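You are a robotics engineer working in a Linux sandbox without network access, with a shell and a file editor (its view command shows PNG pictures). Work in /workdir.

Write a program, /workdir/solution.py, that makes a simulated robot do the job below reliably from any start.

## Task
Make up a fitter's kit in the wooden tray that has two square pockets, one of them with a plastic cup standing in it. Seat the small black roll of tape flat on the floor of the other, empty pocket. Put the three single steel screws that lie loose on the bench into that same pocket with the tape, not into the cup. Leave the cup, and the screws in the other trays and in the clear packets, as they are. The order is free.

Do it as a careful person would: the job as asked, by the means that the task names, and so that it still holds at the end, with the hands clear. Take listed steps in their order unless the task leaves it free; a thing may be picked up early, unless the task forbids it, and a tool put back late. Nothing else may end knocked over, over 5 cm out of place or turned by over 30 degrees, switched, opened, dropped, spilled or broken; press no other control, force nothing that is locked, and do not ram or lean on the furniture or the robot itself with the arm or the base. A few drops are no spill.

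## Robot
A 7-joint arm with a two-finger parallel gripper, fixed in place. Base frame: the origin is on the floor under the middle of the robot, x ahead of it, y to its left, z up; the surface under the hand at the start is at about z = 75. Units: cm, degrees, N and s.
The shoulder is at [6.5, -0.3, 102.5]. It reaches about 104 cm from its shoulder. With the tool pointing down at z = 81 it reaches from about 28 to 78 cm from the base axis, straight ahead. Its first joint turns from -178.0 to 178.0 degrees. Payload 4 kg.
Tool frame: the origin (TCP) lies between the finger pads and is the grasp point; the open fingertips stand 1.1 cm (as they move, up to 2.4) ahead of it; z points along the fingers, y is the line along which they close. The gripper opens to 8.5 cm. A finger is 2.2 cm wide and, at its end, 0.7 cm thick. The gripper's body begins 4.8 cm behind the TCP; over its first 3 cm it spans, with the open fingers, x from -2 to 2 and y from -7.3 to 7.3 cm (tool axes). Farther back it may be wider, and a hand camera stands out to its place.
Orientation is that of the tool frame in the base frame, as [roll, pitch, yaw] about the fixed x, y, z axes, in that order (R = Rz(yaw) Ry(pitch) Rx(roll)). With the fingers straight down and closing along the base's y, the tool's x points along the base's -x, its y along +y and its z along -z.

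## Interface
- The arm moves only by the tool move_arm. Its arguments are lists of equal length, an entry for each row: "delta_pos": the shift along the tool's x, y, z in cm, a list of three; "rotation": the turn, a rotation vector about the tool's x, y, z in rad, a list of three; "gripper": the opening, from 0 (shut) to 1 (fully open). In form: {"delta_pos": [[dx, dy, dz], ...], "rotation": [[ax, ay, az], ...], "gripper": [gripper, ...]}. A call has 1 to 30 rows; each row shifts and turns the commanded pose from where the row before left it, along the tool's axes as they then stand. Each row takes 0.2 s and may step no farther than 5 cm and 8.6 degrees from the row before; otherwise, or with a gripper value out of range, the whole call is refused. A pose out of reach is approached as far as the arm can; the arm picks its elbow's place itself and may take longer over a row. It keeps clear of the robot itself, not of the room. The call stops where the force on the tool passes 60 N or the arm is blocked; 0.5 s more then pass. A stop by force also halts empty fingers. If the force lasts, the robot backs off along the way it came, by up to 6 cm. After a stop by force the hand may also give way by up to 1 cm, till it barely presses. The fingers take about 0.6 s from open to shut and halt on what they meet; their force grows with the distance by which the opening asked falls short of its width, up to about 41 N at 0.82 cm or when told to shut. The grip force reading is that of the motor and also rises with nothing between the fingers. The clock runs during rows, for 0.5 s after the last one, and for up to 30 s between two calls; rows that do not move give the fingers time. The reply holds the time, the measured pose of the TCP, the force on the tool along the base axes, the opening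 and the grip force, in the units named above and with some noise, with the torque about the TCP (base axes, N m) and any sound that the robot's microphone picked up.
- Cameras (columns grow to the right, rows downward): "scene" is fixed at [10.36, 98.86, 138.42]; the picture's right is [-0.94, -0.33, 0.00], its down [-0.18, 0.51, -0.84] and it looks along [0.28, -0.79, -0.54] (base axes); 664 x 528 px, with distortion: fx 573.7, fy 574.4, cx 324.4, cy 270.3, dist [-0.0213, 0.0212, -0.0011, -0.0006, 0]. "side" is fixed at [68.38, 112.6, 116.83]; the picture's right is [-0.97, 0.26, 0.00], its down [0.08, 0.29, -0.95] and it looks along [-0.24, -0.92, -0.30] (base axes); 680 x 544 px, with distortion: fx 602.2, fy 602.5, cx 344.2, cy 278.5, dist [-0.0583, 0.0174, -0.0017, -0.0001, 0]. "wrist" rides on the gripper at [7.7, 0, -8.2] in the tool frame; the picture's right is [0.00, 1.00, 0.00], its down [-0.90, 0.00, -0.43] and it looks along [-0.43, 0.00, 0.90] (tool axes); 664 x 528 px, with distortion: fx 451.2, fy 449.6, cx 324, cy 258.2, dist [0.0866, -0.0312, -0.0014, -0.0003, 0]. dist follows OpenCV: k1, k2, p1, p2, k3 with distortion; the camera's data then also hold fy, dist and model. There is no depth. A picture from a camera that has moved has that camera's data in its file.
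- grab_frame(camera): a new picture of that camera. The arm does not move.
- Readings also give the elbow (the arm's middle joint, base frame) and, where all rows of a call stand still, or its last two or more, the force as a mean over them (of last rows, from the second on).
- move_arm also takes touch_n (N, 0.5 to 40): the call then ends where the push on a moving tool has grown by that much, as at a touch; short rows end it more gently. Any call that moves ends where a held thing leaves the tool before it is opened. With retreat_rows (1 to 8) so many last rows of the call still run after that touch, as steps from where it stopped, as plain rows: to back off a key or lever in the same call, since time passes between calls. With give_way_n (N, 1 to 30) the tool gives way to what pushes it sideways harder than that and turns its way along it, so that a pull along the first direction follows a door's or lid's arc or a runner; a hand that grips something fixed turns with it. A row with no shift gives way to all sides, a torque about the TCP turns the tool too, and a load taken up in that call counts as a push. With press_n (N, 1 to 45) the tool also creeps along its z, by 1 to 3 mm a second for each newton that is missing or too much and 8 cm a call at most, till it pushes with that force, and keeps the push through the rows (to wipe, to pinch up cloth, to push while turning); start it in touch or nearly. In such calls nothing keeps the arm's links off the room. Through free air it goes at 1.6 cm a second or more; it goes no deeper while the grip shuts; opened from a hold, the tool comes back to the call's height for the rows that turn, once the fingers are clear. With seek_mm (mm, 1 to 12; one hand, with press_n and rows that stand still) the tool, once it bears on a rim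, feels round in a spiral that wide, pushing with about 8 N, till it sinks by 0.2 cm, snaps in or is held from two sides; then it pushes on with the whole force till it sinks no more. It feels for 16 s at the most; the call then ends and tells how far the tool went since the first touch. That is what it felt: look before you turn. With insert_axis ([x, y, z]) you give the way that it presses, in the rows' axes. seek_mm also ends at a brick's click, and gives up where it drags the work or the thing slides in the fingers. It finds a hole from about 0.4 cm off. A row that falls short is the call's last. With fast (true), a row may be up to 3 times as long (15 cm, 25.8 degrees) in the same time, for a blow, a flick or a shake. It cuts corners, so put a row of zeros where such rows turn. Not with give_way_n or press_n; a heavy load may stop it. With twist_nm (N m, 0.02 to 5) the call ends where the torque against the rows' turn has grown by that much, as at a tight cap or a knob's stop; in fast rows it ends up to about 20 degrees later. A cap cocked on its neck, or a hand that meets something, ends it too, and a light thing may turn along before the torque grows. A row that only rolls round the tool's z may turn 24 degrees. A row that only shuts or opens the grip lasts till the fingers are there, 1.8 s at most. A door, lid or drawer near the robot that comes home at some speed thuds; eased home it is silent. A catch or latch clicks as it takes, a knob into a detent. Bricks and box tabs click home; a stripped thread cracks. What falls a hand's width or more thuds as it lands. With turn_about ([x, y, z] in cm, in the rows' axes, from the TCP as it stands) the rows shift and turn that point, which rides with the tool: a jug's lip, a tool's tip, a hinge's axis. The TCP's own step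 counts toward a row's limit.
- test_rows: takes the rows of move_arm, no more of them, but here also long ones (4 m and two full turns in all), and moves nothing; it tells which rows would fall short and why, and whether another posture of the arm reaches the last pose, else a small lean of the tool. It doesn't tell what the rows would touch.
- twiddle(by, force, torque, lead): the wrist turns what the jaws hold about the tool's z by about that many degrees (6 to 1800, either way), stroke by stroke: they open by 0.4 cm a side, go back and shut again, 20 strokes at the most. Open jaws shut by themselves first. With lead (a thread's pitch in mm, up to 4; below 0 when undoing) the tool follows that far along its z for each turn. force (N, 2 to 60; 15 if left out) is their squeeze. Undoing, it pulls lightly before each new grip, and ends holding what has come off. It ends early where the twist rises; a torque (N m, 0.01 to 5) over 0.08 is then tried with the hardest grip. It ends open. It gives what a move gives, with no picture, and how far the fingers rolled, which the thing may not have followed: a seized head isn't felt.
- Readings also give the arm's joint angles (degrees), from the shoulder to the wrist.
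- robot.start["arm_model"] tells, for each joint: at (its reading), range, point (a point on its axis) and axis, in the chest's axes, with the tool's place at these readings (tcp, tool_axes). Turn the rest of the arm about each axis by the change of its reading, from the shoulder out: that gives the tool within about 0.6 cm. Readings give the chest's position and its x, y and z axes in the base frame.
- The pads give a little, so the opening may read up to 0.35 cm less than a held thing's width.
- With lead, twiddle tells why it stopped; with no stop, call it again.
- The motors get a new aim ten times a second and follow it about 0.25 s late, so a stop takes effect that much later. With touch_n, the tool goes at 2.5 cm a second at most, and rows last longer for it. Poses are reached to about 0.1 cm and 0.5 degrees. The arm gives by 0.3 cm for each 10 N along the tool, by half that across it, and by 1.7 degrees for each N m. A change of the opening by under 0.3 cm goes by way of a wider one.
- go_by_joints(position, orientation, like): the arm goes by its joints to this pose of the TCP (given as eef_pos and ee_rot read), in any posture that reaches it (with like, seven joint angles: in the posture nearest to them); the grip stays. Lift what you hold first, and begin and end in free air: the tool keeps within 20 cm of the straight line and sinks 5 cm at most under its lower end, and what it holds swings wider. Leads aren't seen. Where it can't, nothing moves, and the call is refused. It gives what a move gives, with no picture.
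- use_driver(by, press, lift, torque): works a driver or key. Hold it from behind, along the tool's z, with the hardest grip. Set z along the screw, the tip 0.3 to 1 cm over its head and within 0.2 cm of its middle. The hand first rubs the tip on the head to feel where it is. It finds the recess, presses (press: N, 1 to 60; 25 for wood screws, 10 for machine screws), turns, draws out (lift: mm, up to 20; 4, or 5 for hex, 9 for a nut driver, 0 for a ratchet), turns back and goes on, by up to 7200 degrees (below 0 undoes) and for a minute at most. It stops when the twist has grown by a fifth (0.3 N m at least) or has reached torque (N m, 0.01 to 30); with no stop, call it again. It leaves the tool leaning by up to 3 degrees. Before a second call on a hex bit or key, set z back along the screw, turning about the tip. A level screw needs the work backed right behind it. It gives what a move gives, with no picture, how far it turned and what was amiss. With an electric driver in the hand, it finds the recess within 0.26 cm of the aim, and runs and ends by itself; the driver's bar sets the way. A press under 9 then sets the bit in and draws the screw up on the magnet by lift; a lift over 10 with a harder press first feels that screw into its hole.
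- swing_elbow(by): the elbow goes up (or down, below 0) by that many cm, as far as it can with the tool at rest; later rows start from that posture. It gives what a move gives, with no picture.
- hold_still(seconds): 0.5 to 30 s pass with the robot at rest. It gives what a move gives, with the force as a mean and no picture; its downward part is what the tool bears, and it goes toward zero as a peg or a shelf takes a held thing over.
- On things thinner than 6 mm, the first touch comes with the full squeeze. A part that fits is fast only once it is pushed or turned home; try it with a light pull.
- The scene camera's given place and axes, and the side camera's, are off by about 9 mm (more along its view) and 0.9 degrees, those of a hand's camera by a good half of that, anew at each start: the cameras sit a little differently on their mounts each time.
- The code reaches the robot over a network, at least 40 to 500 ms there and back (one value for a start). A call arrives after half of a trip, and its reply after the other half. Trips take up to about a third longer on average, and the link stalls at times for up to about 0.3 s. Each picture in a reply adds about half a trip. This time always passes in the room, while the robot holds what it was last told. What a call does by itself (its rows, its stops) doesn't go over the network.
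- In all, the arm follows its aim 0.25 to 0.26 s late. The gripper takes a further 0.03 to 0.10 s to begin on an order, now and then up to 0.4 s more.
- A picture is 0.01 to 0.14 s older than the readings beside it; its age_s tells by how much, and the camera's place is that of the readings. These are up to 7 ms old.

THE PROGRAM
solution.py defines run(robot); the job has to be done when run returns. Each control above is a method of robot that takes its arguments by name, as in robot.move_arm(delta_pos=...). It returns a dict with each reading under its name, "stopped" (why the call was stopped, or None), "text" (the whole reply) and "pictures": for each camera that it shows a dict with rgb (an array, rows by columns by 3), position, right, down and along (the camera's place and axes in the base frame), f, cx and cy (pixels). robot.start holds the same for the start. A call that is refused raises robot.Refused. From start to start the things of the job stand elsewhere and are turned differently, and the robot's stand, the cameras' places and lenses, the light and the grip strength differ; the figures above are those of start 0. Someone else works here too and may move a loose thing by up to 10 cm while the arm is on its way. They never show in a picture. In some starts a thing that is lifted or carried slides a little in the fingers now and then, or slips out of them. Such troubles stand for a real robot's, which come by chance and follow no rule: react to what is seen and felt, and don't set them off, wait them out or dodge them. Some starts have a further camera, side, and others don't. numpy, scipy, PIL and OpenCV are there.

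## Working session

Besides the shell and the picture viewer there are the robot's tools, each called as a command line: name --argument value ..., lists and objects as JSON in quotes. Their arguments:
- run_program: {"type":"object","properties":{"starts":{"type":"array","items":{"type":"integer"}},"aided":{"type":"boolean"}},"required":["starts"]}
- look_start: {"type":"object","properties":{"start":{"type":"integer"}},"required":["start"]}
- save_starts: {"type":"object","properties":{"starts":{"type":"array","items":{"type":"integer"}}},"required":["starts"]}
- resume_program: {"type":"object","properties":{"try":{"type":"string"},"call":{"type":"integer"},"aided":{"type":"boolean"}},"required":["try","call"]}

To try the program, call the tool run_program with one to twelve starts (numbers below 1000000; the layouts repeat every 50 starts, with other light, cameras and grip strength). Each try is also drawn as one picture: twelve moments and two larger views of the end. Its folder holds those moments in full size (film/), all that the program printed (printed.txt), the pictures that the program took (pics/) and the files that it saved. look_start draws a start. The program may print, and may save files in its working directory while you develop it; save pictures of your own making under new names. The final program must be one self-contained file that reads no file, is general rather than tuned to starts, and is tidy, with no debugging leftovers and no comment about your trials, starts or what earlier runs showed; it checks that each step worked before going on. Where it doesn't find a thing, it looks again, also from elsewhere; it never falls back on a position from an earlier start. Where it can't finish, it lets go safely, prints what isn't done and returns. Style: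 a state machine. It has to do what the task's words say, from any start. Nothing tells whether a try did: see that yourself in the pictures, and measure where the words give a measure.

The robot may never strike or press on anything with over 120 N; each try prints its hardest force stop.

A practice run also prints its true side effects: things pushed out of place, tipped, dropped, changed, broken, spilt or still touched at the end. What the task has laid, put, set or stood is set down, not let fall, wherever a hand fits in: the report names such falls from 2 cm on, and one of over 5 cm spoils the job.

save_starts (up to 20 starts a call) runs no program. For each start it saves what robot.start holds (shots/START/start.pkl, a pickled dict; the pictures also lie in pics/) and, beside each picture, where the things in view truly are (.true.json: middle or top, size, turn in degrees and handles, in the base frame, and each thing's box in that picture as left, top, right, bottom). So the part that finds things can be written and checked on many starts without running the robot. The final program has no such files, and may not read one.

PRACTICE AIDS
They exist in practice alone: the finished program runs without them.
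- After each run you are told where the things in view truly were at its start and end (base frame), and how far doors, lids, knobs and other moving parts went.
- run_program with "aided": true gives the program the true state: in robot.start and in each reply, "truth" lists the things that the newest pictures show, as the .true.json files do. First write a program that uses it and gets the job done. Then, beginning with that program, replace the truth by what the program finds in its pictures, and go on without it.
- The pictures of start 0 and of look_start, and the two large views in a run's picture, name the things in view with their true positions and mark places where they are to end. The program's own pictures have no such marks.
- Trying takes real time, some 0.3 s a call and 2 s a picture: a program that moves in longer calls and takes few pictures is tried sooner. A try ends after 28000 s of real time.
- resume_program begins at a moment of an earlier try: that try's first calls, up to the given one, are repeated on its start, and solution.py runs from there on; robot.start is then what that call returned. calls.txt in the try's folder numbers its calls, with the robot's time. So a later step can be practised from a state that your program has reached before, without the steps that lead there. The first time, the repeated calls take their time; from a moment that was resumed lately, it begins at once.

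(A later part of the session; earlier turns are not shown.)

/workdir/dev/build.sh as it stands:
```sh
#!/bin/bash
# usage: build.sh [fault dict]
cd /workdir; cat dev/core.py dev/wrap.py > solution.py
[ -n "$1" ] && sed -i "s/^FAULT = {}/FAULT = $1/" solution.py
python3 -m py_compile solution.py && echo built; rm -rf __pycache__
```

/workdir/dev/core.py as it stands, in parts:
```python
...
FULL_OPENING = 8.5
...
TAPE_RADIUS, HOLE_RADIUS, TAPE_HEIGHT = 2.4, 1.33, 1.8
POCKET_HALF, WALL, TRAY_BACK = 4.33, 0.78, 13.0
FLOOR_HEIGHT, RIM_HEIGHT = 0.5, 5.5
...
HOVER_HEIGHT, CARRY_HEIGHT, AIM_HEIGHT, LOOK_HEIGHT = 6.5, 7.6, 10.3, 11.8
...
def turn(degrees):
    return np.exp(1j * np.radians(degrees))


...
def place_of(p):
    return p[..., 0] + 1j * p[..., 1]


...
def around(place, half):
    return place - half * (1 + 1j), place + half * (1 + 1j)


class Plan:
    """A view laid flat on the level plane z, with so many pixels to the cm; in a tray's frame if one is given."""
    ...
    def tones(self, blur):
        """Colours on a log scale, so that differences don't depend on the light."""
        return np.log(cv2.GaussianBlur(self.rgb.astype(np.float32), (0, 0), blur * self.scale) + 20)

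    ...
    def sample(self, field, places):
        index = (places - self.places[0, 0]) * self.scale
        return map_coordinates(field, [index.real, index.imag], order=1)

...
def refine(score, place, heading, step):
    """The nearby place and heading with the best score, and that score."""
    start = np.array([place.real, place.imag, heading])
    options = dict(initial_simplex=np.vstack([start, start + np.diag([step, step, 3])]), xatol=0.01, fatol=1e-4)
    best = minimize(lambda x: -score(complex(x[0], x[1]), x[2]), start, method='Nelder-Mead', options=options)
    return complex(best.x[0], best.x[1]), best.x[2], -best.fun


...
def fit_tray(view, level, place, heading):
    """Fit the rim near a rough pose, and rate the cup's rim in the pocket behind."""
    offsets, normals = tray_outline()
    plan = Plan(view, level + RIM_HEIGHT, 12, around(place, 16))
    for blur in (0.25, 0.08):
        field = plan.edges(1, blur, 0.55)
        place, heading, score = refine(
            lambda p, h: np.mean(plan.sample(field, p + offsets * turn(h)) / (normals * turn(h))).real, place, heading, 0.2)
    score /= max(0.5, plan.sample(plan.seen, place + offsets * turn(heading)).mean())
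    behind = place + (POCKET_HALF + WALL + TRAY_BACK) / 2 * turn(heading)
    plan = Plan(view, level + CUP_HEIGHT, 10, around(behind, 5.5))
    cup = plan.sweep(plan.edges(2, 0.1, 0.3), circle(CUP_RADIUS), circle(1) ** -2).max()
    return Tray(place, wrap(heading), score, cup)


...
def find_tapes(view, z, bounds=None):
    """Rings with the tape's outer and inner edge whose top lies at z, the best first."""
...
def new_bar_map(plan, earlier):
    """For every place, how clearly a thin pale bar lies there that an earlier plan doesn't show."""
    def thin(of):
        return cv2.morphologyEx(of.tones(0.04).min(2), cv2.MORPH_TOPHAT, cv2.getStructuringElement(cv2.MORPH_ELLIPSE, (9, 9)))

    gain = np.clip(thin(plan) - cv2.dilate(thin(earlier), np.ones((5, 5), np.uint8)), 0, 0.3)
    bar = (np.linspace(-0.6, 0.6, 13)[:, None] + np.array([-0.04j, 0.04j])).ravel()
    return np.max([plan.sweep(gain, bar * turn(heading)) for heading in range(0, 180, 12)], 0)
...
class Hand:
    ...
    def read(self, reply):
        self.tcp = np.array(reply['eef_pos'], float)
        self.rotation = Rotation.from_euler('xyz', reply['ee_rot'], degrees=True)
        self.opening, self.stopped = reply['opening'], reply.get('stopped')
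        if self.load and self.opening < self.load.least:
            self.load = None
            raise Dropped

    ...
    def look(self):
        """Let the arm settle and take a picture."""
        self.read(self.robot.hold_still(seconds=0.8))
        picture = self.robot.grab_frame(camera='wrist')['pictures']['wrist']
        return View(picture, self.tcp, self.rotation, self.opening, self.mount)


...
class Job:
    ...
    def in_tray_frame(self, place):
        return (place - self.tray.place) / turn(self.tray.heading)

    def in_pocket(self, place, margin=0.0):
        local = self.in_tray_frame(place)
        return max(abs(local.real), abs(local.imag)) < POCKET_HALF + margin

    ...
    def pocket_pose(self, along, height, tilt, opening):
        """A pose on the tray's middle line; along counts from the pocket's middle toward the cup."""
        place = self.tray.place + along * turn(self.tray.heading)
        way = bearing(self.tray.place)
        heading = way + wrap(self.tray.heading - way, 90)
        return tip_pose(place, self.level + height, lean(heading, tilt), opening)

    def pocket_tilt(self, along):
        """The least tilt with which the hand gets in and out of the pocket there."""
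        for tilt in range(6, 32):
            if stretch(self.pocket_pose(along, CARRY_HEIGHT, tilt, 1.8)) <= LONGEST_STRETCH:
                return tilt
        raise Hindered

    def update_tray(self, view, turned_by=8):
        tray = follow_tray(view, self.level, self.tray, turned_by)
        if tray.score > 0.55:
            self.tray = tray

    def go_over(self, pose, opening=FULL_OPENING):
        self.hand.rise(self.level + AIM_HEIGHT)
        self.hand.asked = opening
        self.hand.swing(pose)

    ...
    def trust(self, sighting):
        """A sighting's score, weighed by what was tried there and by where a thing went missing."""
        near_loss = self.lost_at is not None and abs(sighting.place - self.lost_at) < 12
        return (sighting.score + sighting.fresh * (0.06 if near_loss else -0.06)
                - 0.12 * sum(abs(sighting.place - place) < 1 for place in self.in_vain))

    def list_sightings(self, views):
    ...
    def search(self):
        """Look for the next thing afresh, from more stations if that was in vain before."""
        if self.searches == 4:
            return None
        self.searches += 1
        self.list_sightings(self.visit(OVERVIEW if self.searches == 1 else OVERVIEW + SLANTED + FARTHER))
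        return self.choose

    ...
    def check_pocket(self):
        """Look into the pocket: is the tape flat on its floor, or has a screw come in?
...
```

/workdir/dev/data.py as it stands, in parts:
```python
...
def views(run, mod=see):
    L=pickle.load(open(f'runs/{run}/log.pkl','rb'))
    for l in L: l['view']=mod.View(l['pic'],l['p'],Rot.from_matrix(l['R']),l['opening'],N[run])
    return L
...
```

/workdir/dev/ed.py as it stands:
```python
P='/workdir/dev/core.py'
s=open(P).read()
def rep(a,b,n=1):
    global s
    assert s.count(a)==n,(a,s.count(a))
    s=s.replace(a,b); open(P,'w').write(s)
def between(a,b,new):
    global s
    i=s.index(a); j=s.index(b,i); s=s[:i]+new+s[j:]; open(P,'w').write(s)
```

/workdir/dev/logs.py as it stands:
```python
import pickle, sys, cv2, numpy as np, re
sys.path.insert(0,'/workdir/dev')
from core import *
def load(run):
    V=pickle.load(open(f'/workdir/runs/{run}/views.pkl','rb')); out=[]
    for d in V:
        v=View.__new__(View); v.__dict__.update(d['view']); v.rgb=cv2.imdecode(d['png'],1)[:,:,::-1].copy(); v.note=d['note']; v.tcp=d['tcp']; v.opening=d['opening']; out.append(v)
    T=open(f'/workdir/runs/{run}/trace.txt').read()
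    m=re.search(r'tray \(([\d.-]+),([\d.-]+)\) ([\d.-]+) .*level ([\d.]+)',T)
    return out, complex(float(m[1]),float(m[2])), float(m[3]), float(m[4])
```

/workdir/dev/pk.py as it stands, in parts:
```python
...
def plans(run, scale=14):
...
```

run_program --starts '[252,253,264,267]'

```text
start 252: the program ran to its end; ended at 371 s after 195 calls; force stops 0; side effects: none; picture: runs/023_start252/film.png
truly, at the start (base frame, cm): black insulating tape middle [41.1, 60.2, 75.9], turned -136.0 degrees; screw middle [40.7, 66.5, 75.2], turned 170.0 degrees; screw middle [42.7, 78.2, 75.2], turned 117.0 degrees; screw middle [43.2, 53.7, 75.2], turned 90.0 degrees; blanking plate middle [50.4, 32.4, 76.8], turned 180.0 degrees; blanking plate middle [56.8, 33.5, 78.2], turned -97.0 degrees; earbud case lid middle [44.9, 18.2, 77.4], turned to -0.0 degrees (shut 0.0, open 100.0); green bottle cap middle [54.1, 26.2, 76.2], turned -90.0 degrees; blanking plate middle [55.6, 30.0, 76.5], turned -180.0 degrees; blanking plate middle [55.3, 32.7, 76.6], turned 37.0 degrees; spare phone middle [36.4, 28.2, 75.5], turned -82.0 degrees; earbud case middle [44.9, 18.3, 76.0], turned -42.0 degrees; fennel sachet middle [55.5, 26.1, 75.4], its own corners [[51.4, 29.6, 75.4], [51.4, 22.6, 75.4], [59.5, 22.6, 75.4], [59.5, 29.6, 75.4]], 100% lying open; blanking plate middle [59.2, 33.9, 76.4], turned -97.0 degrees; blanking plate middle [62.6, 31.1, 77.4], turned 152.0 degrees; socket insert middle [62.1, 32.2, 76.0], turned 7.0 degrees
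truly, at the end (base frame, cm): black insulating tape middle [84.9, 17.3, 76.6], turned 176.0 degrees; divided wooden tray near part top [86.4, 17.6, 75.7], turned 11.0 degrees; screw middle [88.1, 17.9, 75.9], turned 115.0 degrees; screw middle [88.6, 18.1, 75.9], turned 105.0 degrees; screw middle [89.2, 18.1, 75.9], turned 101.0 degrees; divided wooden tray middle [90.6, 18.4, 77.9], turned 11.0 degrees; plastic cup middle [95.3, 19.4, 79.5], turned -90.0 degrees; screw tray middle [84.8, 32.7, 77.9], turned -29.0 degrees; oil bottle cap middle [67.4, 20.5, 76.6], turned 111.0 degrees; clear wrapper middle [71.0, 29.4, 75.6], its own corners [[67.2, 29.5, 75.6], [71.6, 25.7, 76.4], [74.8, 29.1, 75.3], [70.3, 33.0, 76.2]], 100% lying open; small oil bottle middle [65.3, 19.6, 76.5], turned 111.0 degrees; pink string middle [67.2, 24.1, 75.4]; blanking plate middle [103.3, 22.4, 76.5], turned 32.0 degrees; blanking plate middle [105.5, 15.8, 76.1], turned 149.0 degrees; blanking plate middle [105.4, 20.3, 75.5], turned 8.0 degrees; piano switch rocker middle [77.5, 39.2, 76.6], turned to -0.0 degrees (shut 0.0, open 10.0)
truly, parts that move: earbud case lid turns from 0 (shut) to 100 (open) degrees: -0 at the start, -0 to -0 on the way, -0 at the end; piano switch rocker turns from 0 (shut) to 10 (open) degrees: 0 at the start, 0 to 0 on the way, -0 at the end; piano switch rocker turns from 0 (shut) to 10 (open) degrees: 0 at the start, 0 to 0 on the way, 0 at the end; piano switch rocker turns from 0 (shut) to 10 (open) degrees: 0 at the start, 0 to 0 on the way, 0 at the end; piano switch rocker turns from 0 (shut) to 10 (open) degrees: 0 at the start, 0 to 0 on the way, 0 at the end
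V | i T c TRAY(-3.70,5.38) a a s k | i p c a s k | i d i d i p c TRAY(-2.85,-1.56) a a s k | SEARCH | i d i d i d i p c TRAY(3.41,-2.92) a a s k | .

start 253: the program ran to its end; ended at 291 s after 158 calls; force stops 0; side effects: none; picture: runs/023_start253/film.png
truly, at the start (base frame, cm): black insulating tape middle [34.3, 43.2, 75.9], turned -146.0 degrees; screw middle [45.6, 40.8, 75.2], turned 89.0 degrees; screw middle [37.8, 73.6, 75.2], turned 58.0 degrees; screw middle [48.7, 65.4, 75.2], turned -92.0 degrees
truly, at the end (base frame, cm): black insulating tape middle [84.5, 17.0, 76.6], turned 166.0 degrees; divided wooden tray near part top [86.1, 17.4, 75.7], turned 12.0 degrees; screw middle [88.9, 17.9, 75.9], turned 97.0 degrees; screw middle [89.8, 17.8, 75.9], turned 86.0 degrees; screw middle [88.3, 17.9, 75.9], turned -79.0 degrees; divided wooden tray middle [90.4, 18.3, 77.9], turned 12.0 degrees; plastic cup middle [95.0, 19.2, 79.5], turned -90.0 degrees; screw tray middle [84.8, 32.7, 77.9], turned -29.0 degrees; oil bottle cap middle [67.4, 20.5, 76.6], turned 111.0 degrees; clear wrapper middle [71.0, 29.4, 75.6], its own corners [[67.2, 29.5, 75.6], [71.6, 25.7, 76.4], [74.8, 29.1, 75.3], [70.3, 33.0, 76.2]], 100% lying open; small oil bottle middle [65.3, 19.6, 76.5], turned 111.0 degrees; blanking plate middle [103.3, 22.4, 76.5], turned 32.0 degrees; pink string middle [67.2, 24.1, 75.4]; blanking plate middle [105.5, 15.8, 76.1], turned 149.0 degrees; blanking plate middle [105.4, 20.3, 75.5], turned 8.0 degrees; piano switch rocker middle [77.5, 39.2, 76.6], turned to -0.0 degrees (shut 0.0, open 10.0)
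truly, parts that move: piano switch rocker turns from 0 (shut) to 10 (open) degrees: 0 at the start, 0 to 0 on the way, -0 at the end; earbud case lid turns from 0 (shut) to 100 (open) degrees: -0 at the start, -0 to -0 on the way, -0 at the end; piano switch rocker turns from 0 (shut) to 10 (open) degrees: 0 at the start, 0 to 0 on the way, 0 at the end; piano switch rocker turns from 0 (shut) to 10 (open) degrees: -0 at the start, -0 to -0 on the way, -0 at the end; piano switch rocker turns from 0 (shut) to 10 (open) degrees: 0 at the start, 0 to 0 on the way, 0 at the end; piano switch rocker turns from 0 (shut) to 10 (open) degrees: 0 at the start, 0 to 0 on the way, 0 at the end
V | i T c a s k | i p c a s k | i d i d i p c TRAY(8.61,0.11) a a s k | i d i p c TRAY(-7.82,-0.82) a a s k | .

start 264: the program ran to its end; ended at 228 s after 129 calls; force stops 0; side effects: none; picture: runs/023_start264/film.png
truly, at the start (base frame, cm): black insulating tape middle [50.1, 39.9, 76.0], turned 6.0 degrees; divided wooden tray near part top [86.5, 7.7, 75.7], turned 11.0 degrees; screw middle [42.9, 54.1, 75.2], turned 30.0 degrees; screw middle [50.0, 48.5, 75.2], turned 117.0 degrees; screw middle [30.1, 47.2, 75.2], turned -34.0 degrees; earbud case lid middle [44.9, 8.2, 77.4], turned to -0.0 degrees (shut 0.0, open 100.0); blanking plate middle [50.4, 22.4, 76.8], turned 180.0 degrees; earbud case middle [44.9, 8.3, 76.0], turned -42.0 degrees; spare phone middle [36.4, 18.2, 75.5], turned -82.0 degrees; green bottle cap middle [54.1, 16.2, 76.2], turned -90.0 degrees; blanking plate middle [56.8, 23.5, 78.2], turned -97.0 degrees; blanking plate middle [55.6, 20.0, 76.5], turned -180.0 degrees; blanking plate middle [55.3, 22.7, 76.6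], turned 37.0 degrees; fennel sachet middle [55.5, 16.1, 75.4], its own corners [[51.4, 19.6, 75.4], [51.4, 12.6, 75.4], [59.5, 12.6, 75.4], [59.5, 19.6, 75.4]], 100% lying open; black phone middle [54.9, 5.1, 75.9], turned -71.0 degrees; blanking plate middle [59.2, 23.9, 76.4], turned -97.0 degrees
truly, at the end (base frame, cm): black insulating tape middle [84.9, 7.4, 76.6], turned -24.0 degrees; divided wooden tray near part top [86.4, 7.7, 75.7], turned 11.0 degrees; screw middle [88.9, 8.3, 75.9], turned -77.0 degrees; screw middle [89.3, 8.3, 75.9], turned 105.0 degrees; screw middle [88.0, 8.1, 75.9], turned -93.0 degrees; divided wooden tray middle [90.6, 8.5, 77.9], turned 11.0 degrees; plastic cup middle [95.3, 9.5, 79.5], turned -90.0 degrees; screw tray middle [84.8, 22.7, 77.9], turned -29.0 degrees; oil bottle cap middle [67.4, 10.5, 76.6], turned 111.0 degrees; clear wrapper middle [71.0, 19.4, 75.6], its own corners [[67.2, 19.5, 75.6], [71.6, 15.7, 76.4], [74.8, 19.1, 75.3], [70.3, 23.0, 76.2]], 100% lying open; small oil bottle middle [65.3, 9.6, 76.5], turned 111.0 degrees; pink string middle [67.2, 14.1, 75.4]; blanking plate middle [103.3, 12.4, 76.5], turned 32.0 degrees; blanking plate middle [105.5, 5.8, 76.1], turned 149.0 degrees; blanking plate middle [105.4, 10.3, 75.5], turned 8.0 degrees; piano switch rocker middle [77.5, 29.2, 76.6], turned to -0.0 degrees (shut 0.0, open 10.0)
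truly, parts that move: earbud case lid turns from 0 (shut) to 100 (open) degrees: -0 at the start, -0 to -0 on the way, -0 at the end; piano switch rocker turns from 0 (shut) to 10 (open) degrees: -0 at the start, -0 to -0 on the way, -0 at the end; piano switch rocker turns from 0 (shut) to 10 (open) degrees: 0 at the start, 0 to 0 on the way, 0 at the end; piano switch rocker turns from 0 (shut) to 10 (open) degrees: -0 at the start, -0 to -0 on the way, -0 at the end; piano switch rocker turns from 0 (shut) to 10 (open) degrees: 0 at the start, 0 to 0 on the way, 0 at the end
V | i T c TRAY(0.63,-7.17) a a s k | i p c a s k | i p c a s k | i p c TRAY(-4.06,-4.81) a a s k | .

start 267: the program ran to its end; ended at 274 s after 140 calls; force stops 0; side effects: none; picture: runs/023_start267/film.png
truly, at the start (base frame, cm): black insulating tape middle [24.4, 50.2, 75.9], turned 132.0 degrees; screw middle [27.2, 33.7, 75.2], turned 148.0 degrees; screw middle [40.0, 69.0, 75.2], turned 146.0 degrees; screw middle [39.1, 32.9, 75.2], turned 113.0 degrees; earbud case lid middle [39.9, 13.2, 77.4], turned to -0.0 degrees (shut 0.0, open 100.0); black phone middle [49.9, 10.1, 75.9], turned -71.0 degrees; earbud case middle [39.9, 13.3, 76.0], turned -42.0 degrees; green bottle cap middle [49.1, 21.2, 76.2], turned -90.0 degrees; fennel sachet middle [50.5, 21.1, 75.4], its own corners [[46.4, 24.6, 75.4], [46.4, 17.6, 75.4], [54.5, 17.6, 75.4], [54.5, 24.6, 75.4]], 100% lying open; blanking plate middle [50.6, 25.0, 76.5], turned -180.0 degrees; blanking plate middle [51.8, 28.5, 78.2], turned -97.0 degrees; blanking plate middle [45.4, 27.4, 76.8], turned 180.0 degrees; small oil bottle middle [60.3, 14.6, 76.5], turned 111.0 degrees; blanking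 plate middle [50.3, 27.7, 76.6], turned 37.0 degrees; blanking plate middle [57.6, 26.1, 77.4], turned 152.0 degrees; oil bottle cap middle [62.4, 15.5, 76.6], turned 111.0 degrees
truly, at the end (base frame, cm): black insulating tape middle [80.0, 12.5, 76.6], turned 75.0 degrees; divided wooden tray near part top [81.4, 12.7, 75.7], turned 11.0 degrees; screw middle [84.0, 13.1, 75.9], turned 105.0 degrees; screw middle [83.5, 13.0, 75.9], turned 120.0 degrees; screw middle [84.5, 13.2, 75.9], turned 97.0 degrees; divided wooden tray middle [85.7, 13.5, 77.9], turned 11.0 degrees; plastic cup middle [90.4, 14.4, 79.5], turned -91.0 degrees; screw tray middle [79.8, 27.7, 77.9], turned -29.0 degrees; oil bottle cap middle [62.4, 15.5, 76.6], turned 111.0 degrees; clear wrapper middle [66.0, 24.4, 75.6], its own corners [[62.2, 24.5, 75.6], [66.6, 20.7, 76.4], [69.8, 24.1, 75.3], [65.3, 28.0, 76.2]], 100% lying open; blanking plate middle [98.3, 17.4, 76.5], turned 32.0 degrees; small oil bottle middle [60.3, 14.6, 76.5], turned 111.0 degrees; pink string middle [62.2, 19.1, 75.4]; blanking plate middle [100.5, 10.8, 76.1], turned 149.0 degrees; blanking plate middle [100.4, 15.3, 75.5], turned 8.0 degrees; blanking plate middle [102.4, 13.2, 76.5], turned -32.0 degrees
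truly, parts that move: earbud case lid turns from 0 (shut) to 100 (open) degrees: -0 at the start, -0 to -0 on the way, -0 at the end; piano switch rocker turns from 0 (shut) to 10 (open) degrees: 0 at the start, 0 to 0 on the way, 0 at the end; piano switch rocker turns from 0 (shut) to 10 (open) degrees: 0 at the start, 0 to 0 on the way, 0 at the end; piano switch rocker turns from 0 (shut) to 10 (open) degrees: -0 at the start, -0 to -0 on the way, -0 at the end; piano switch rocker turns from 0 (shut) to 10 (open) degrees: -0 at the start, -0 to -0 on the way, -0 at the end; piano switch rocker turns from 0 (shut) to 10 (open) degrees: -0 at the start, -0 to -0 on the way, -0 at the end
V | i T c TRAY(-1.64,-4.61) a a s k | i p c TRAY(3.76,6.11) a a s k | i d i p c a s k | i p c TRAY(3.73,3.75) a a s k | .
```

```bash
cd /workdir; cat > tmp/m.py <<'E'
import re,glob,os,numpy as np
first=[];insp=[]
for r in sorted(glob.glob('runs/0*')):
    run=os.path.basename(r)
    if int(run[:3])<15 or not os.path.exists(r+'/trace.txt'): continue
    T=open(r+'/trace.txt').read()
    B=re.findall(r'^[A-Z_]+ misses.*?(?=\n[A-Z]|\Z)',T,re.S|re.M)
    seated=False
    for i,b in enumerate(B):
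        if b.startswith('CHECK_POCKET') and not seated:
            s=re.findall(r'\(([\d.-]+),([\d.-]+)\) ([\d.]+)',re.search(r'sightings.*',b)[0])
            if B[i+1].startswith('CHOOSE'): seated=True; first.append((run,[float(x[2]) for x in s]))
        if b.startswith('INSPECT') and seated and i+1<len(B) and B[i+1].startswith(('PINCH','DRAG')):
            m=re.search(r'target (\S+) \S+ s([\d.]+) (\*?)',b); insp.append((float(m[2]),run,m[1],m[3]))
print([(r,s) for r,s in first if len(s)!=3 or min(s)<0.36])
print(len(first)); print(sorted(insp)[:40])
E
python3 tmp/m.py
```

```text
[('015_start1', [0.53, 0.45, 0.27]), ('016_start11', [0.49, 0.48, 0.33]), ('016_start8', [0.54, 0.52, 0.34]), ('017_start62', [0.54, 0.47, 0.44, 0.24, 0.24]), ('019_start111', [0.48, 0.45]), ('020_start200', [0.52, 0.5, 0.31]), ('020_start201', [0.51, 0.44]), ('020_start206', [0.57, 0.5, 0.35]), ('020_start208', [0.55, 0.51, 0.33]), ('020_start209', [0.55, 0.49, 0.33]), ('021_start211', [0.49, 0.49]), ('021_start214', [0.53, 0.47, 0.35]), ('022_start250', [0.53, 0.47, 0.34]), ('023_start267', [0.47, 0.42, 0.3])]
59
[(0.05, '018_start114', '(74.31,9.36)', '*'), (0.1, '019_start103', '(75.37,15.05)', '*'), (0.11, '018_start106', '(70.40,16.25)', '*'), (0.11, '019_start111', '(70.37,6.03)', '*'), (0.12, '018_start110', '(79.15,5.72)', '*'), (0.12, '021_start211', '(80.58,59.94)', ''), (0.13, '022_start253', '(75.51,15.29)', '*'), (0.14, '021_start211', '(80.42,59.79)', ''), (0.15, '018_start106', '(54.09,43.72)', '*'), (0.15, '018_start110', '(79.15,5.69)', '*'), (0.15, '020_start207', '(76.37,11.38)', '*'), (0.16, '020_start203', '(81.92,12.60)', '*'), (0.17, '018_start110', '(79.15,5.68)', '*'), (0.17, '019_start69', '(56.03,40.29)', '*'), (0.17, '020_start203', '(87.07,8.10)', '*'), (0.17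, '020_start203', '(90.98,10.97)', '*'), (0.19, '019_start103', '(74.54,16.05)', '*'), (0.23, '021_start214', '(30.09,47.18)', ''), (0.24, '018_start69', '(45.48,56.40)', '*'), (0.24, '019_start103', '(73.20,16.21)', ''), (0.24, '020_start201', '(28.44,34.68)', ''), (0.24, '022_start264', '(72.78,4.73)', '*'), (0.25, '018_start69', '(45.50,56.40)', '*'), (0.25, '022_start253', '(73.05,16.27)', ''), (0.26, '018_start69', '(69.83,10.50)', '*'), (0.26, '021_start211', '(13.93,38.75)', '*'), (0.27, '015_start1', '(28.41,34.71)', ''), (0.27, '018_start114', '(30.14,47.28)', ''), (0.27, '021_start218', '(35.84,62.08)', ''), (0.27, '022_start250', '(58.56,37.43)', '*'), (0.28, '017_start59', '(40.35,59.69)', ''), (0.28, '018_start69', '(45.53,56.41)', '*'), (0.28, '023_start264', '(30.06,47.26)', ''), (0.29, '017_start64', '(29.98,47.21)', ''), (0.29, '020_start204', '(44.58,47.07)', ''), (0.29, '020_start206', '(35.02,36.24)', ''), (0.29, '023_start252', '(40.75,66.49)', ''), (0.3, '018_start106', '(35.09,36.22)', ''), (0.3, '019_start102', '(40.77,66.52)', ''), (0.3, '020_start203', '(44.55,58.89)', '')]
```

```bash
cd /workdir; python3 -m pyflakes dev/core.py 2>&1 | head; python3 - <<'E'
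import re,ast,collections
s=open('/workdir/dev/core.py').read()
t=ast.parse(s)
names=collections.Counter(re.findall(r'[A-Za-z_]\w*',s))
d=set()
for n in ast.walk(t):
    if isinstance(n,(ast.FunctionDef,ast.ClassDef)): d.add(n.name)
    if isinstance(n,ast.Name) and isinstance(n.ctx,ast.Store): d.add(n.id)
    if isinstance(n,ast.Attribute) and isinstance(n.ctx,ast.Store): d.add(n.attr)
    if isinstance(n,ast.arg): d.add(n.arg)
    if isinstance(n,ast.alias): d.add(n.asname or n.name)
print([x for x in d if names[x]<2]); print(max(len(l) for l in s.splitlines()), sum(len(l)>120 for l in s.splitlines()))
for i,l in enumerate(s.splitlines()):
    if len(l)>120: print(i+1,len(l),l)
E
sed -n 770,885p dev/core.py
```

```text
python3.13: No module named pyflakes
[]
126 5
178 121         self.places = np.arange(low.real, high.real, 1 / scale)[:, None] + 1j * np.arange(low.imag, high.imag, 1 / scale)
280 124             lambda p, h: np.mean(plan.sample(field, p + offsets * turn(h)) / (normals * turn(h))).real, place, heading, 0.2)
357 122         on, off = ([np.roll(mean, (-round(d.real), -round(d.imag)), (0, 1)) for d in offsets * turn(heading) * plan.scale]
392 126         return cv2.morphologyEx(of.tones(0.04).min(2), cv2.MORPH_TOPHAT, cv2.getStructuringElement(cv2.MORPH_ELLIPSE, (9, 9)))
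621 121             if self.trust(sighting) > least and all(abs(sighting.place - other.place) > 1.2 for other in self.sightings):
        self.tape_offset = -0.5
        needed = self.pocket_tilt(max(self.release_spot(), 0))
        self.tilt = max(needed, min(self.tilt, 22)) if self.tape_is_next else needed
        gate = self.pocket_pose(-12, CARRY_HEIGHT, self.tilt, opening)
        hand.rise(self.level + CARRY_HEIGHT)
        way = bearing(place_of(hand.tip))
        hand.move((point(polar(radius(place_of(gate[0])), way), gate[0][2]), lean(way, self.tilt)), step=3.5)
        hand.swing(gate, step=3.5)
        return self.aim

    def aim(self):
        """Make sure of where the tray is, and of how the tape sits in the fingers."""
        hand = self.hand
        hand.move(self.pocket_pose(-11, AIM_HEIGHT, 35, hand.opening), step=3)
        view = hand.look()
        tray = follow_tray(view, self.level, self.tray)
        if tray.score < (0.4 if self.balks else 0.55) or abs(tray.place - self.tray.place) > 2.5:
            hand.move(self.pocket_pose(-8 - 2 * self.balks, 22 + 3 * self.balks, 38, hand.opening))
            self.update_tray(hand.look(), 60)
            self.balks += 1
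            return self.aim if self.balks < 4 else None
        self.tray = tray
        if self.tape_is_next:
            tip = place_of(hand.tip)
            for tape in find_tapes(view, hand.tip[2] + 0.9, around(tip, 4.5))[:1]:
                self.tape_offset = ((tape.place - tip) / turn(tray.heading)).real
        return self.set_down

    def set_down(self):
        """Go down into the pocket till something touches, and let go there."""
        hand, along = self.hand, self.release_spot()
        self.tilt = max(self.tilt, self.pocket_tilt(along))
        opening = hand.opening
        pose_at = lambda height: self.pocket_pose(along, height, self.tilt, opening)
        clearance = 0.8 if self.tape_is_next else 0.15 + FINGER_HALF_WIDTH * np.sin(np.radians(self.tilt))
        hand.move(self.pocket_pose(0, CARRY_HEIGHT, self.tilt, opening),
                  self.pocket_pose(0.8 * along, 5.9 if self.tape_is_next else 4.8, self.tilt, opening), step=2.2)
        hand.feel(pose_at(FLOOR_HEIGHT + clearance), 0.5)
        short = hand.tip[2] - (self.level + FLOOR_HEIGHT + clearance)
        self.left_inside = self.hand_is_inside()
        if short > 1.1 + 0.6 * self.balks or not self.left_inside:
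            self.balks += 1
            hand.move(pose_at(CARRY_HEIGHT), step=2)
            return self.aim if self.balks < 4 else None
        hand.release()
        hand.move(pose_at(CARRY_HEIGHT), step=2)
        return self.check_pocket

    def check_pocket(self):
        """Look into the pocket: is the tape flat on its floor, or has a screw come in?

        One screw can hide another, so a screw also counts if the fingers felt it till they were deep in the pocket.
        """
        self.lost_at = place_of(self.hand.tip)
        self.go_over(self.pocket_pose(-1.5, LOOK_HEIGHT + 1, max(30, self.pocket_tilt(0)), FULL_OPENING))
        view = self.hand.look()
        self.update_tray(view)
        floor = self.level + FLOOR_HEIGHT
        plan = Plan(view, floor + 0.2, 14, around(0, 6), self.tray)
        earlier, self.pocket_plan = self.pocket_plan, plan
        if self.tape_is_next:
            found = find_tapes(view, floor + TAPE_HEIGHT, around(self.tray.place, 6.5))
            seated = [tape for tape in found if tape.score > 0.6 and self.in_pocket(tape.place, -2)]
            if not seated:
                return self.search
            self.tape_spot, self.in_vain, self.searches = self.in_tray_frame(seated[0].place), [], 0
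            self.list_sightings(self.first_views)
            return self.choose
        inside = np.maximum(np.abs(plan.places.real), np.abs(plan.places.imag)) < POCKET_HALF - 0.2
        if not self.left_inside and new_bar_map(plan, earlier)[inside].max() < 0.13:
            return self.search
        self.screws_in_pocket, self.searches = self.screws_in_pocket + 1, 0
        return self.choose

    def after_drop(self):
        """Look for what has slipped out, beginning below the fingers."""
        self.lost_at, self.in_vain, self.searches = place_of(self.hand.tip), [], 0
        self.left_inside = self.hand_is_inside()
        self.hand.rise(self.level + CARRY_HEIGHT)
        if self.in_pocket(self.lost_at, 2):
            return self.check_pocket
        if not self.tape_is_next:
            return self.search
        self.target, self.misses, self.balks = Sighting(self.lost_at, 0, 1), 0, 0
        return self.inspect

    def after_hindrance(self):
        """Get clear and take up the job again."""
        self.hindrances += 1
        if self.hindrances > 4:
            return None
        self.hand.rise(self.level + LOOK_HEIGHT)
        if self.tray is None:
            return self.survey
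        return self.carry if self.hand.load else self.search

    def finish(self):
        """Put back what is still held, take the hand clear, and tell what isn't done."""
        hand = self.hand
        try:
            if hand.load:
                place, way = self.target.place, bearing(self.target.place)
                rotation = lean(way, least_tilt(place, self.level + AIM_HEIGHT, way) or 0)
                self.go_over(tip_pose(place, self.level + AIM_HEIGHT, rotation, hand.opening), hand.asked)
                hand.feel(tip_pose(place, self.level, rotation, hand.opening), 0.4)
                hand.release()
            hand.rise(self.level + 22)
        except (Dropped, Hindered, hand.robot.Refused):
            print('The hand could not be taken clear.')
        if self.tape_is_next:
            print('Not done: the tape is not seated in the pocket.')
        if self.screws_in_pocket < SCREW_COUNT:
            print(f'Not done: only {self.screws_in_pocket} of {SCREW_COUNT} screws are in the pocket.')


def run(robot):
```

```bash
cd /workdir; cat > tmp/t.py <<'E'
import sys,glob,os; sys.path.insert(0,'/workdir/dev')
from pk import *
R=[]
for r in sorted(glob.glob('/workdir/runs/0*')):
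    run=os.path.basename(r)
    if int(run[:3])<17 or not os.path.exists(r+'/views.pkl'): continue
    for k,(p,v,t,l) in enumerate(plans(run)):
        f=find_tapes(v,l+FLOOR_HEIGHT+TAPE_HEIGHT,around(t.place,6.5))
        loc=(f[0].place-t.place)/turn(t.heading) if f else 9
        R.append((round(float(f[0].score),2) if f else 0,round(float(max(abs(loc.real),abs(loc.imag))),2),run,k))
print(len(R),sorted(R)[:8]); print(sorted(R,key=lambda x:-x[1])[:8])
E
python3 tmp/t.py
```

```text
189 [(0.89, 1.47, '019_start111', 2), (0.89, 1.47, '019_start111', 3), (0.9, 1.32, '022_start250', 3), (0.9, 1.46, '019_start111', 1), (0.9, 1.48, '023_start267', 1), (0.91, 1.1, '018_start106', 3), (0.91, 1.28, '022_start250', 2), (0.91, 1.35, '020_start200', 3)]
[(0.97, 1.77, '019_start103', 3), (0.91, 1.68, '020_start208', 3), (0.93, 1.67, '020_start208', 0), (0.93, 1.67, '020_start208', 1), (0.92, 1.67, '020_start208', 2), (0.95, 1.65, '020_start202', 3), (0.91, 1.64, '018_start104', 3), (0.96, 1.64, '023_start253', 3)]
```

```bash
cd /workdir; cat > tmp/e.py <<'E'
import sys; sys.path.insert(0,'/workdir/dev')
from ed import *
between("    def check_pocket","    def after_drop",'''    def check_pocket(self):
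        """Look into the pocket: is the tape flat on its floor, and has the screw come in?

        One screw can hide another, so a screw also counts if the fingers felt it till they were deep in the pocket.
        """
        self.lost_at = place_of(self.hand.tip)
        self.go_over(self.pocket_pose(-1.5, LOOK_HEIGHT + 1, max(30, self.pocket_tilt(0)), FULL_OPENING))
        view, floor, brought_tape = self.hand.look(), self.level + FLOOR_HEIGHT, self.tape_is_next
        self.update_tray(view)
        plan = Plan(view, floor + 0.2, 14, around(0, 6), self.tray)
        earlier, self.pocket_plan = self.pocket_plan, plan
        tapes = find_tapes(view, floor + TAPE_HEIGHT, around(self.tray.place, 6.5))
        seated = [tape for tape in tapes if tape.score > 0.6 and self.in_pocket(tape.place, -2)]
        self.tape_spot = self.in_tray_frame(seated[0].place) if seated else None
        if not brought_tape:
            inside = np.maximum(np.abs(plan.places.real), np.abs(plan.places.imag)) < POCKET_HALF - 0.2
            if not self.left_inside and new_bar_map(plan, earlier)[inside].max() < 0.13:
                return self.search
            self.screws_in_pocket, self.searches = self.screws_in_pocket + 1, 0
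        if not seated:
            return self.search
        if brought_tape:
            self.in_vain, self.searches = [], 0
            self.list_sightings(self.first_views)
        return self.choose

''')
rep("""        self.places = np.arange(low.real, high.real, 1 / scale)[:, None] + 1j * np.arange(low.imag, high.imag, 1 / scale)
""","""        xs, ys = np.arange(low.real, high.real, 1 / scale), np.arange(low.imag, high.imag, 1 / scale)
        self.places = xs[:, None] + 1j * ys
""")
rep("""        place, heading, score = refine(
            lambda p, h: np.mean(plan.sample(field, p + offsets * turn(h)) / (normals * turn(h))).real, place, heading, 0.2)
""","""        fit = lambda p, h: np.mean(plan.sample(field, p + offsets * turn(h)) / (normals * turn(h))).real
        place, heading, score = refine(fit, place, heading, 0.2)
""")
rep("""        on, off = ([np.roll(mean, (-round(d.real), -round(d.imag)), (0, 1)) for d in offsets * turn(heading) * plan.scale]
                   for offsets in (thirds, beside))
""","""        on, off = ([np.roll(mean, (-round(d.real), -round(d.imag)), (0, 1))
                    for d in offsets * turn(heading) * plan.scale] for offsets in (thirds, beside))
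""")
rep("""    def thin(of):
        return cv2.morphologyEx(of.tones(0.04).min(2), cv2.MORPH_TOPHAT, cv2.getStructuringElement(cv2.MORPH_ELLIPSE, (9, 9)))

    gain = np.clip(thin(plan) - cv2.dilate(thin(earlier), np.ones((5, 5), np.uint8)), 0, 0.3)
""","""    disc = cv2.getStructuringElement(cv2.MORPH_ELLIPSE, (9, 9))
    now, before = (cv2.morphologyEx(each.tones(0.04).min(2), cv2.MORPH_TOPHAT, disc) for each in (plan, earlier))
    gain = np.clip(now - cv2.dilate(before, np.ones((5, 5), np.uint8)), 0, 0.3)
""")
rep("""            if self.trust(sighting) > least and all(abs(sighting.place - other.place) > 1.2 for other in self.sightings):
""","""            if self.trust(sighting) > least and all(abs(sighting.place - s.place) > 1.2 for s in self.sightings):
""")
E
python3 tmp/e.py; rm -rf dev/__pycache__; awk 'length>120' dev/core.py; dev/build.sh "dict(screw=2,tape=1)"
```

```text
built
```

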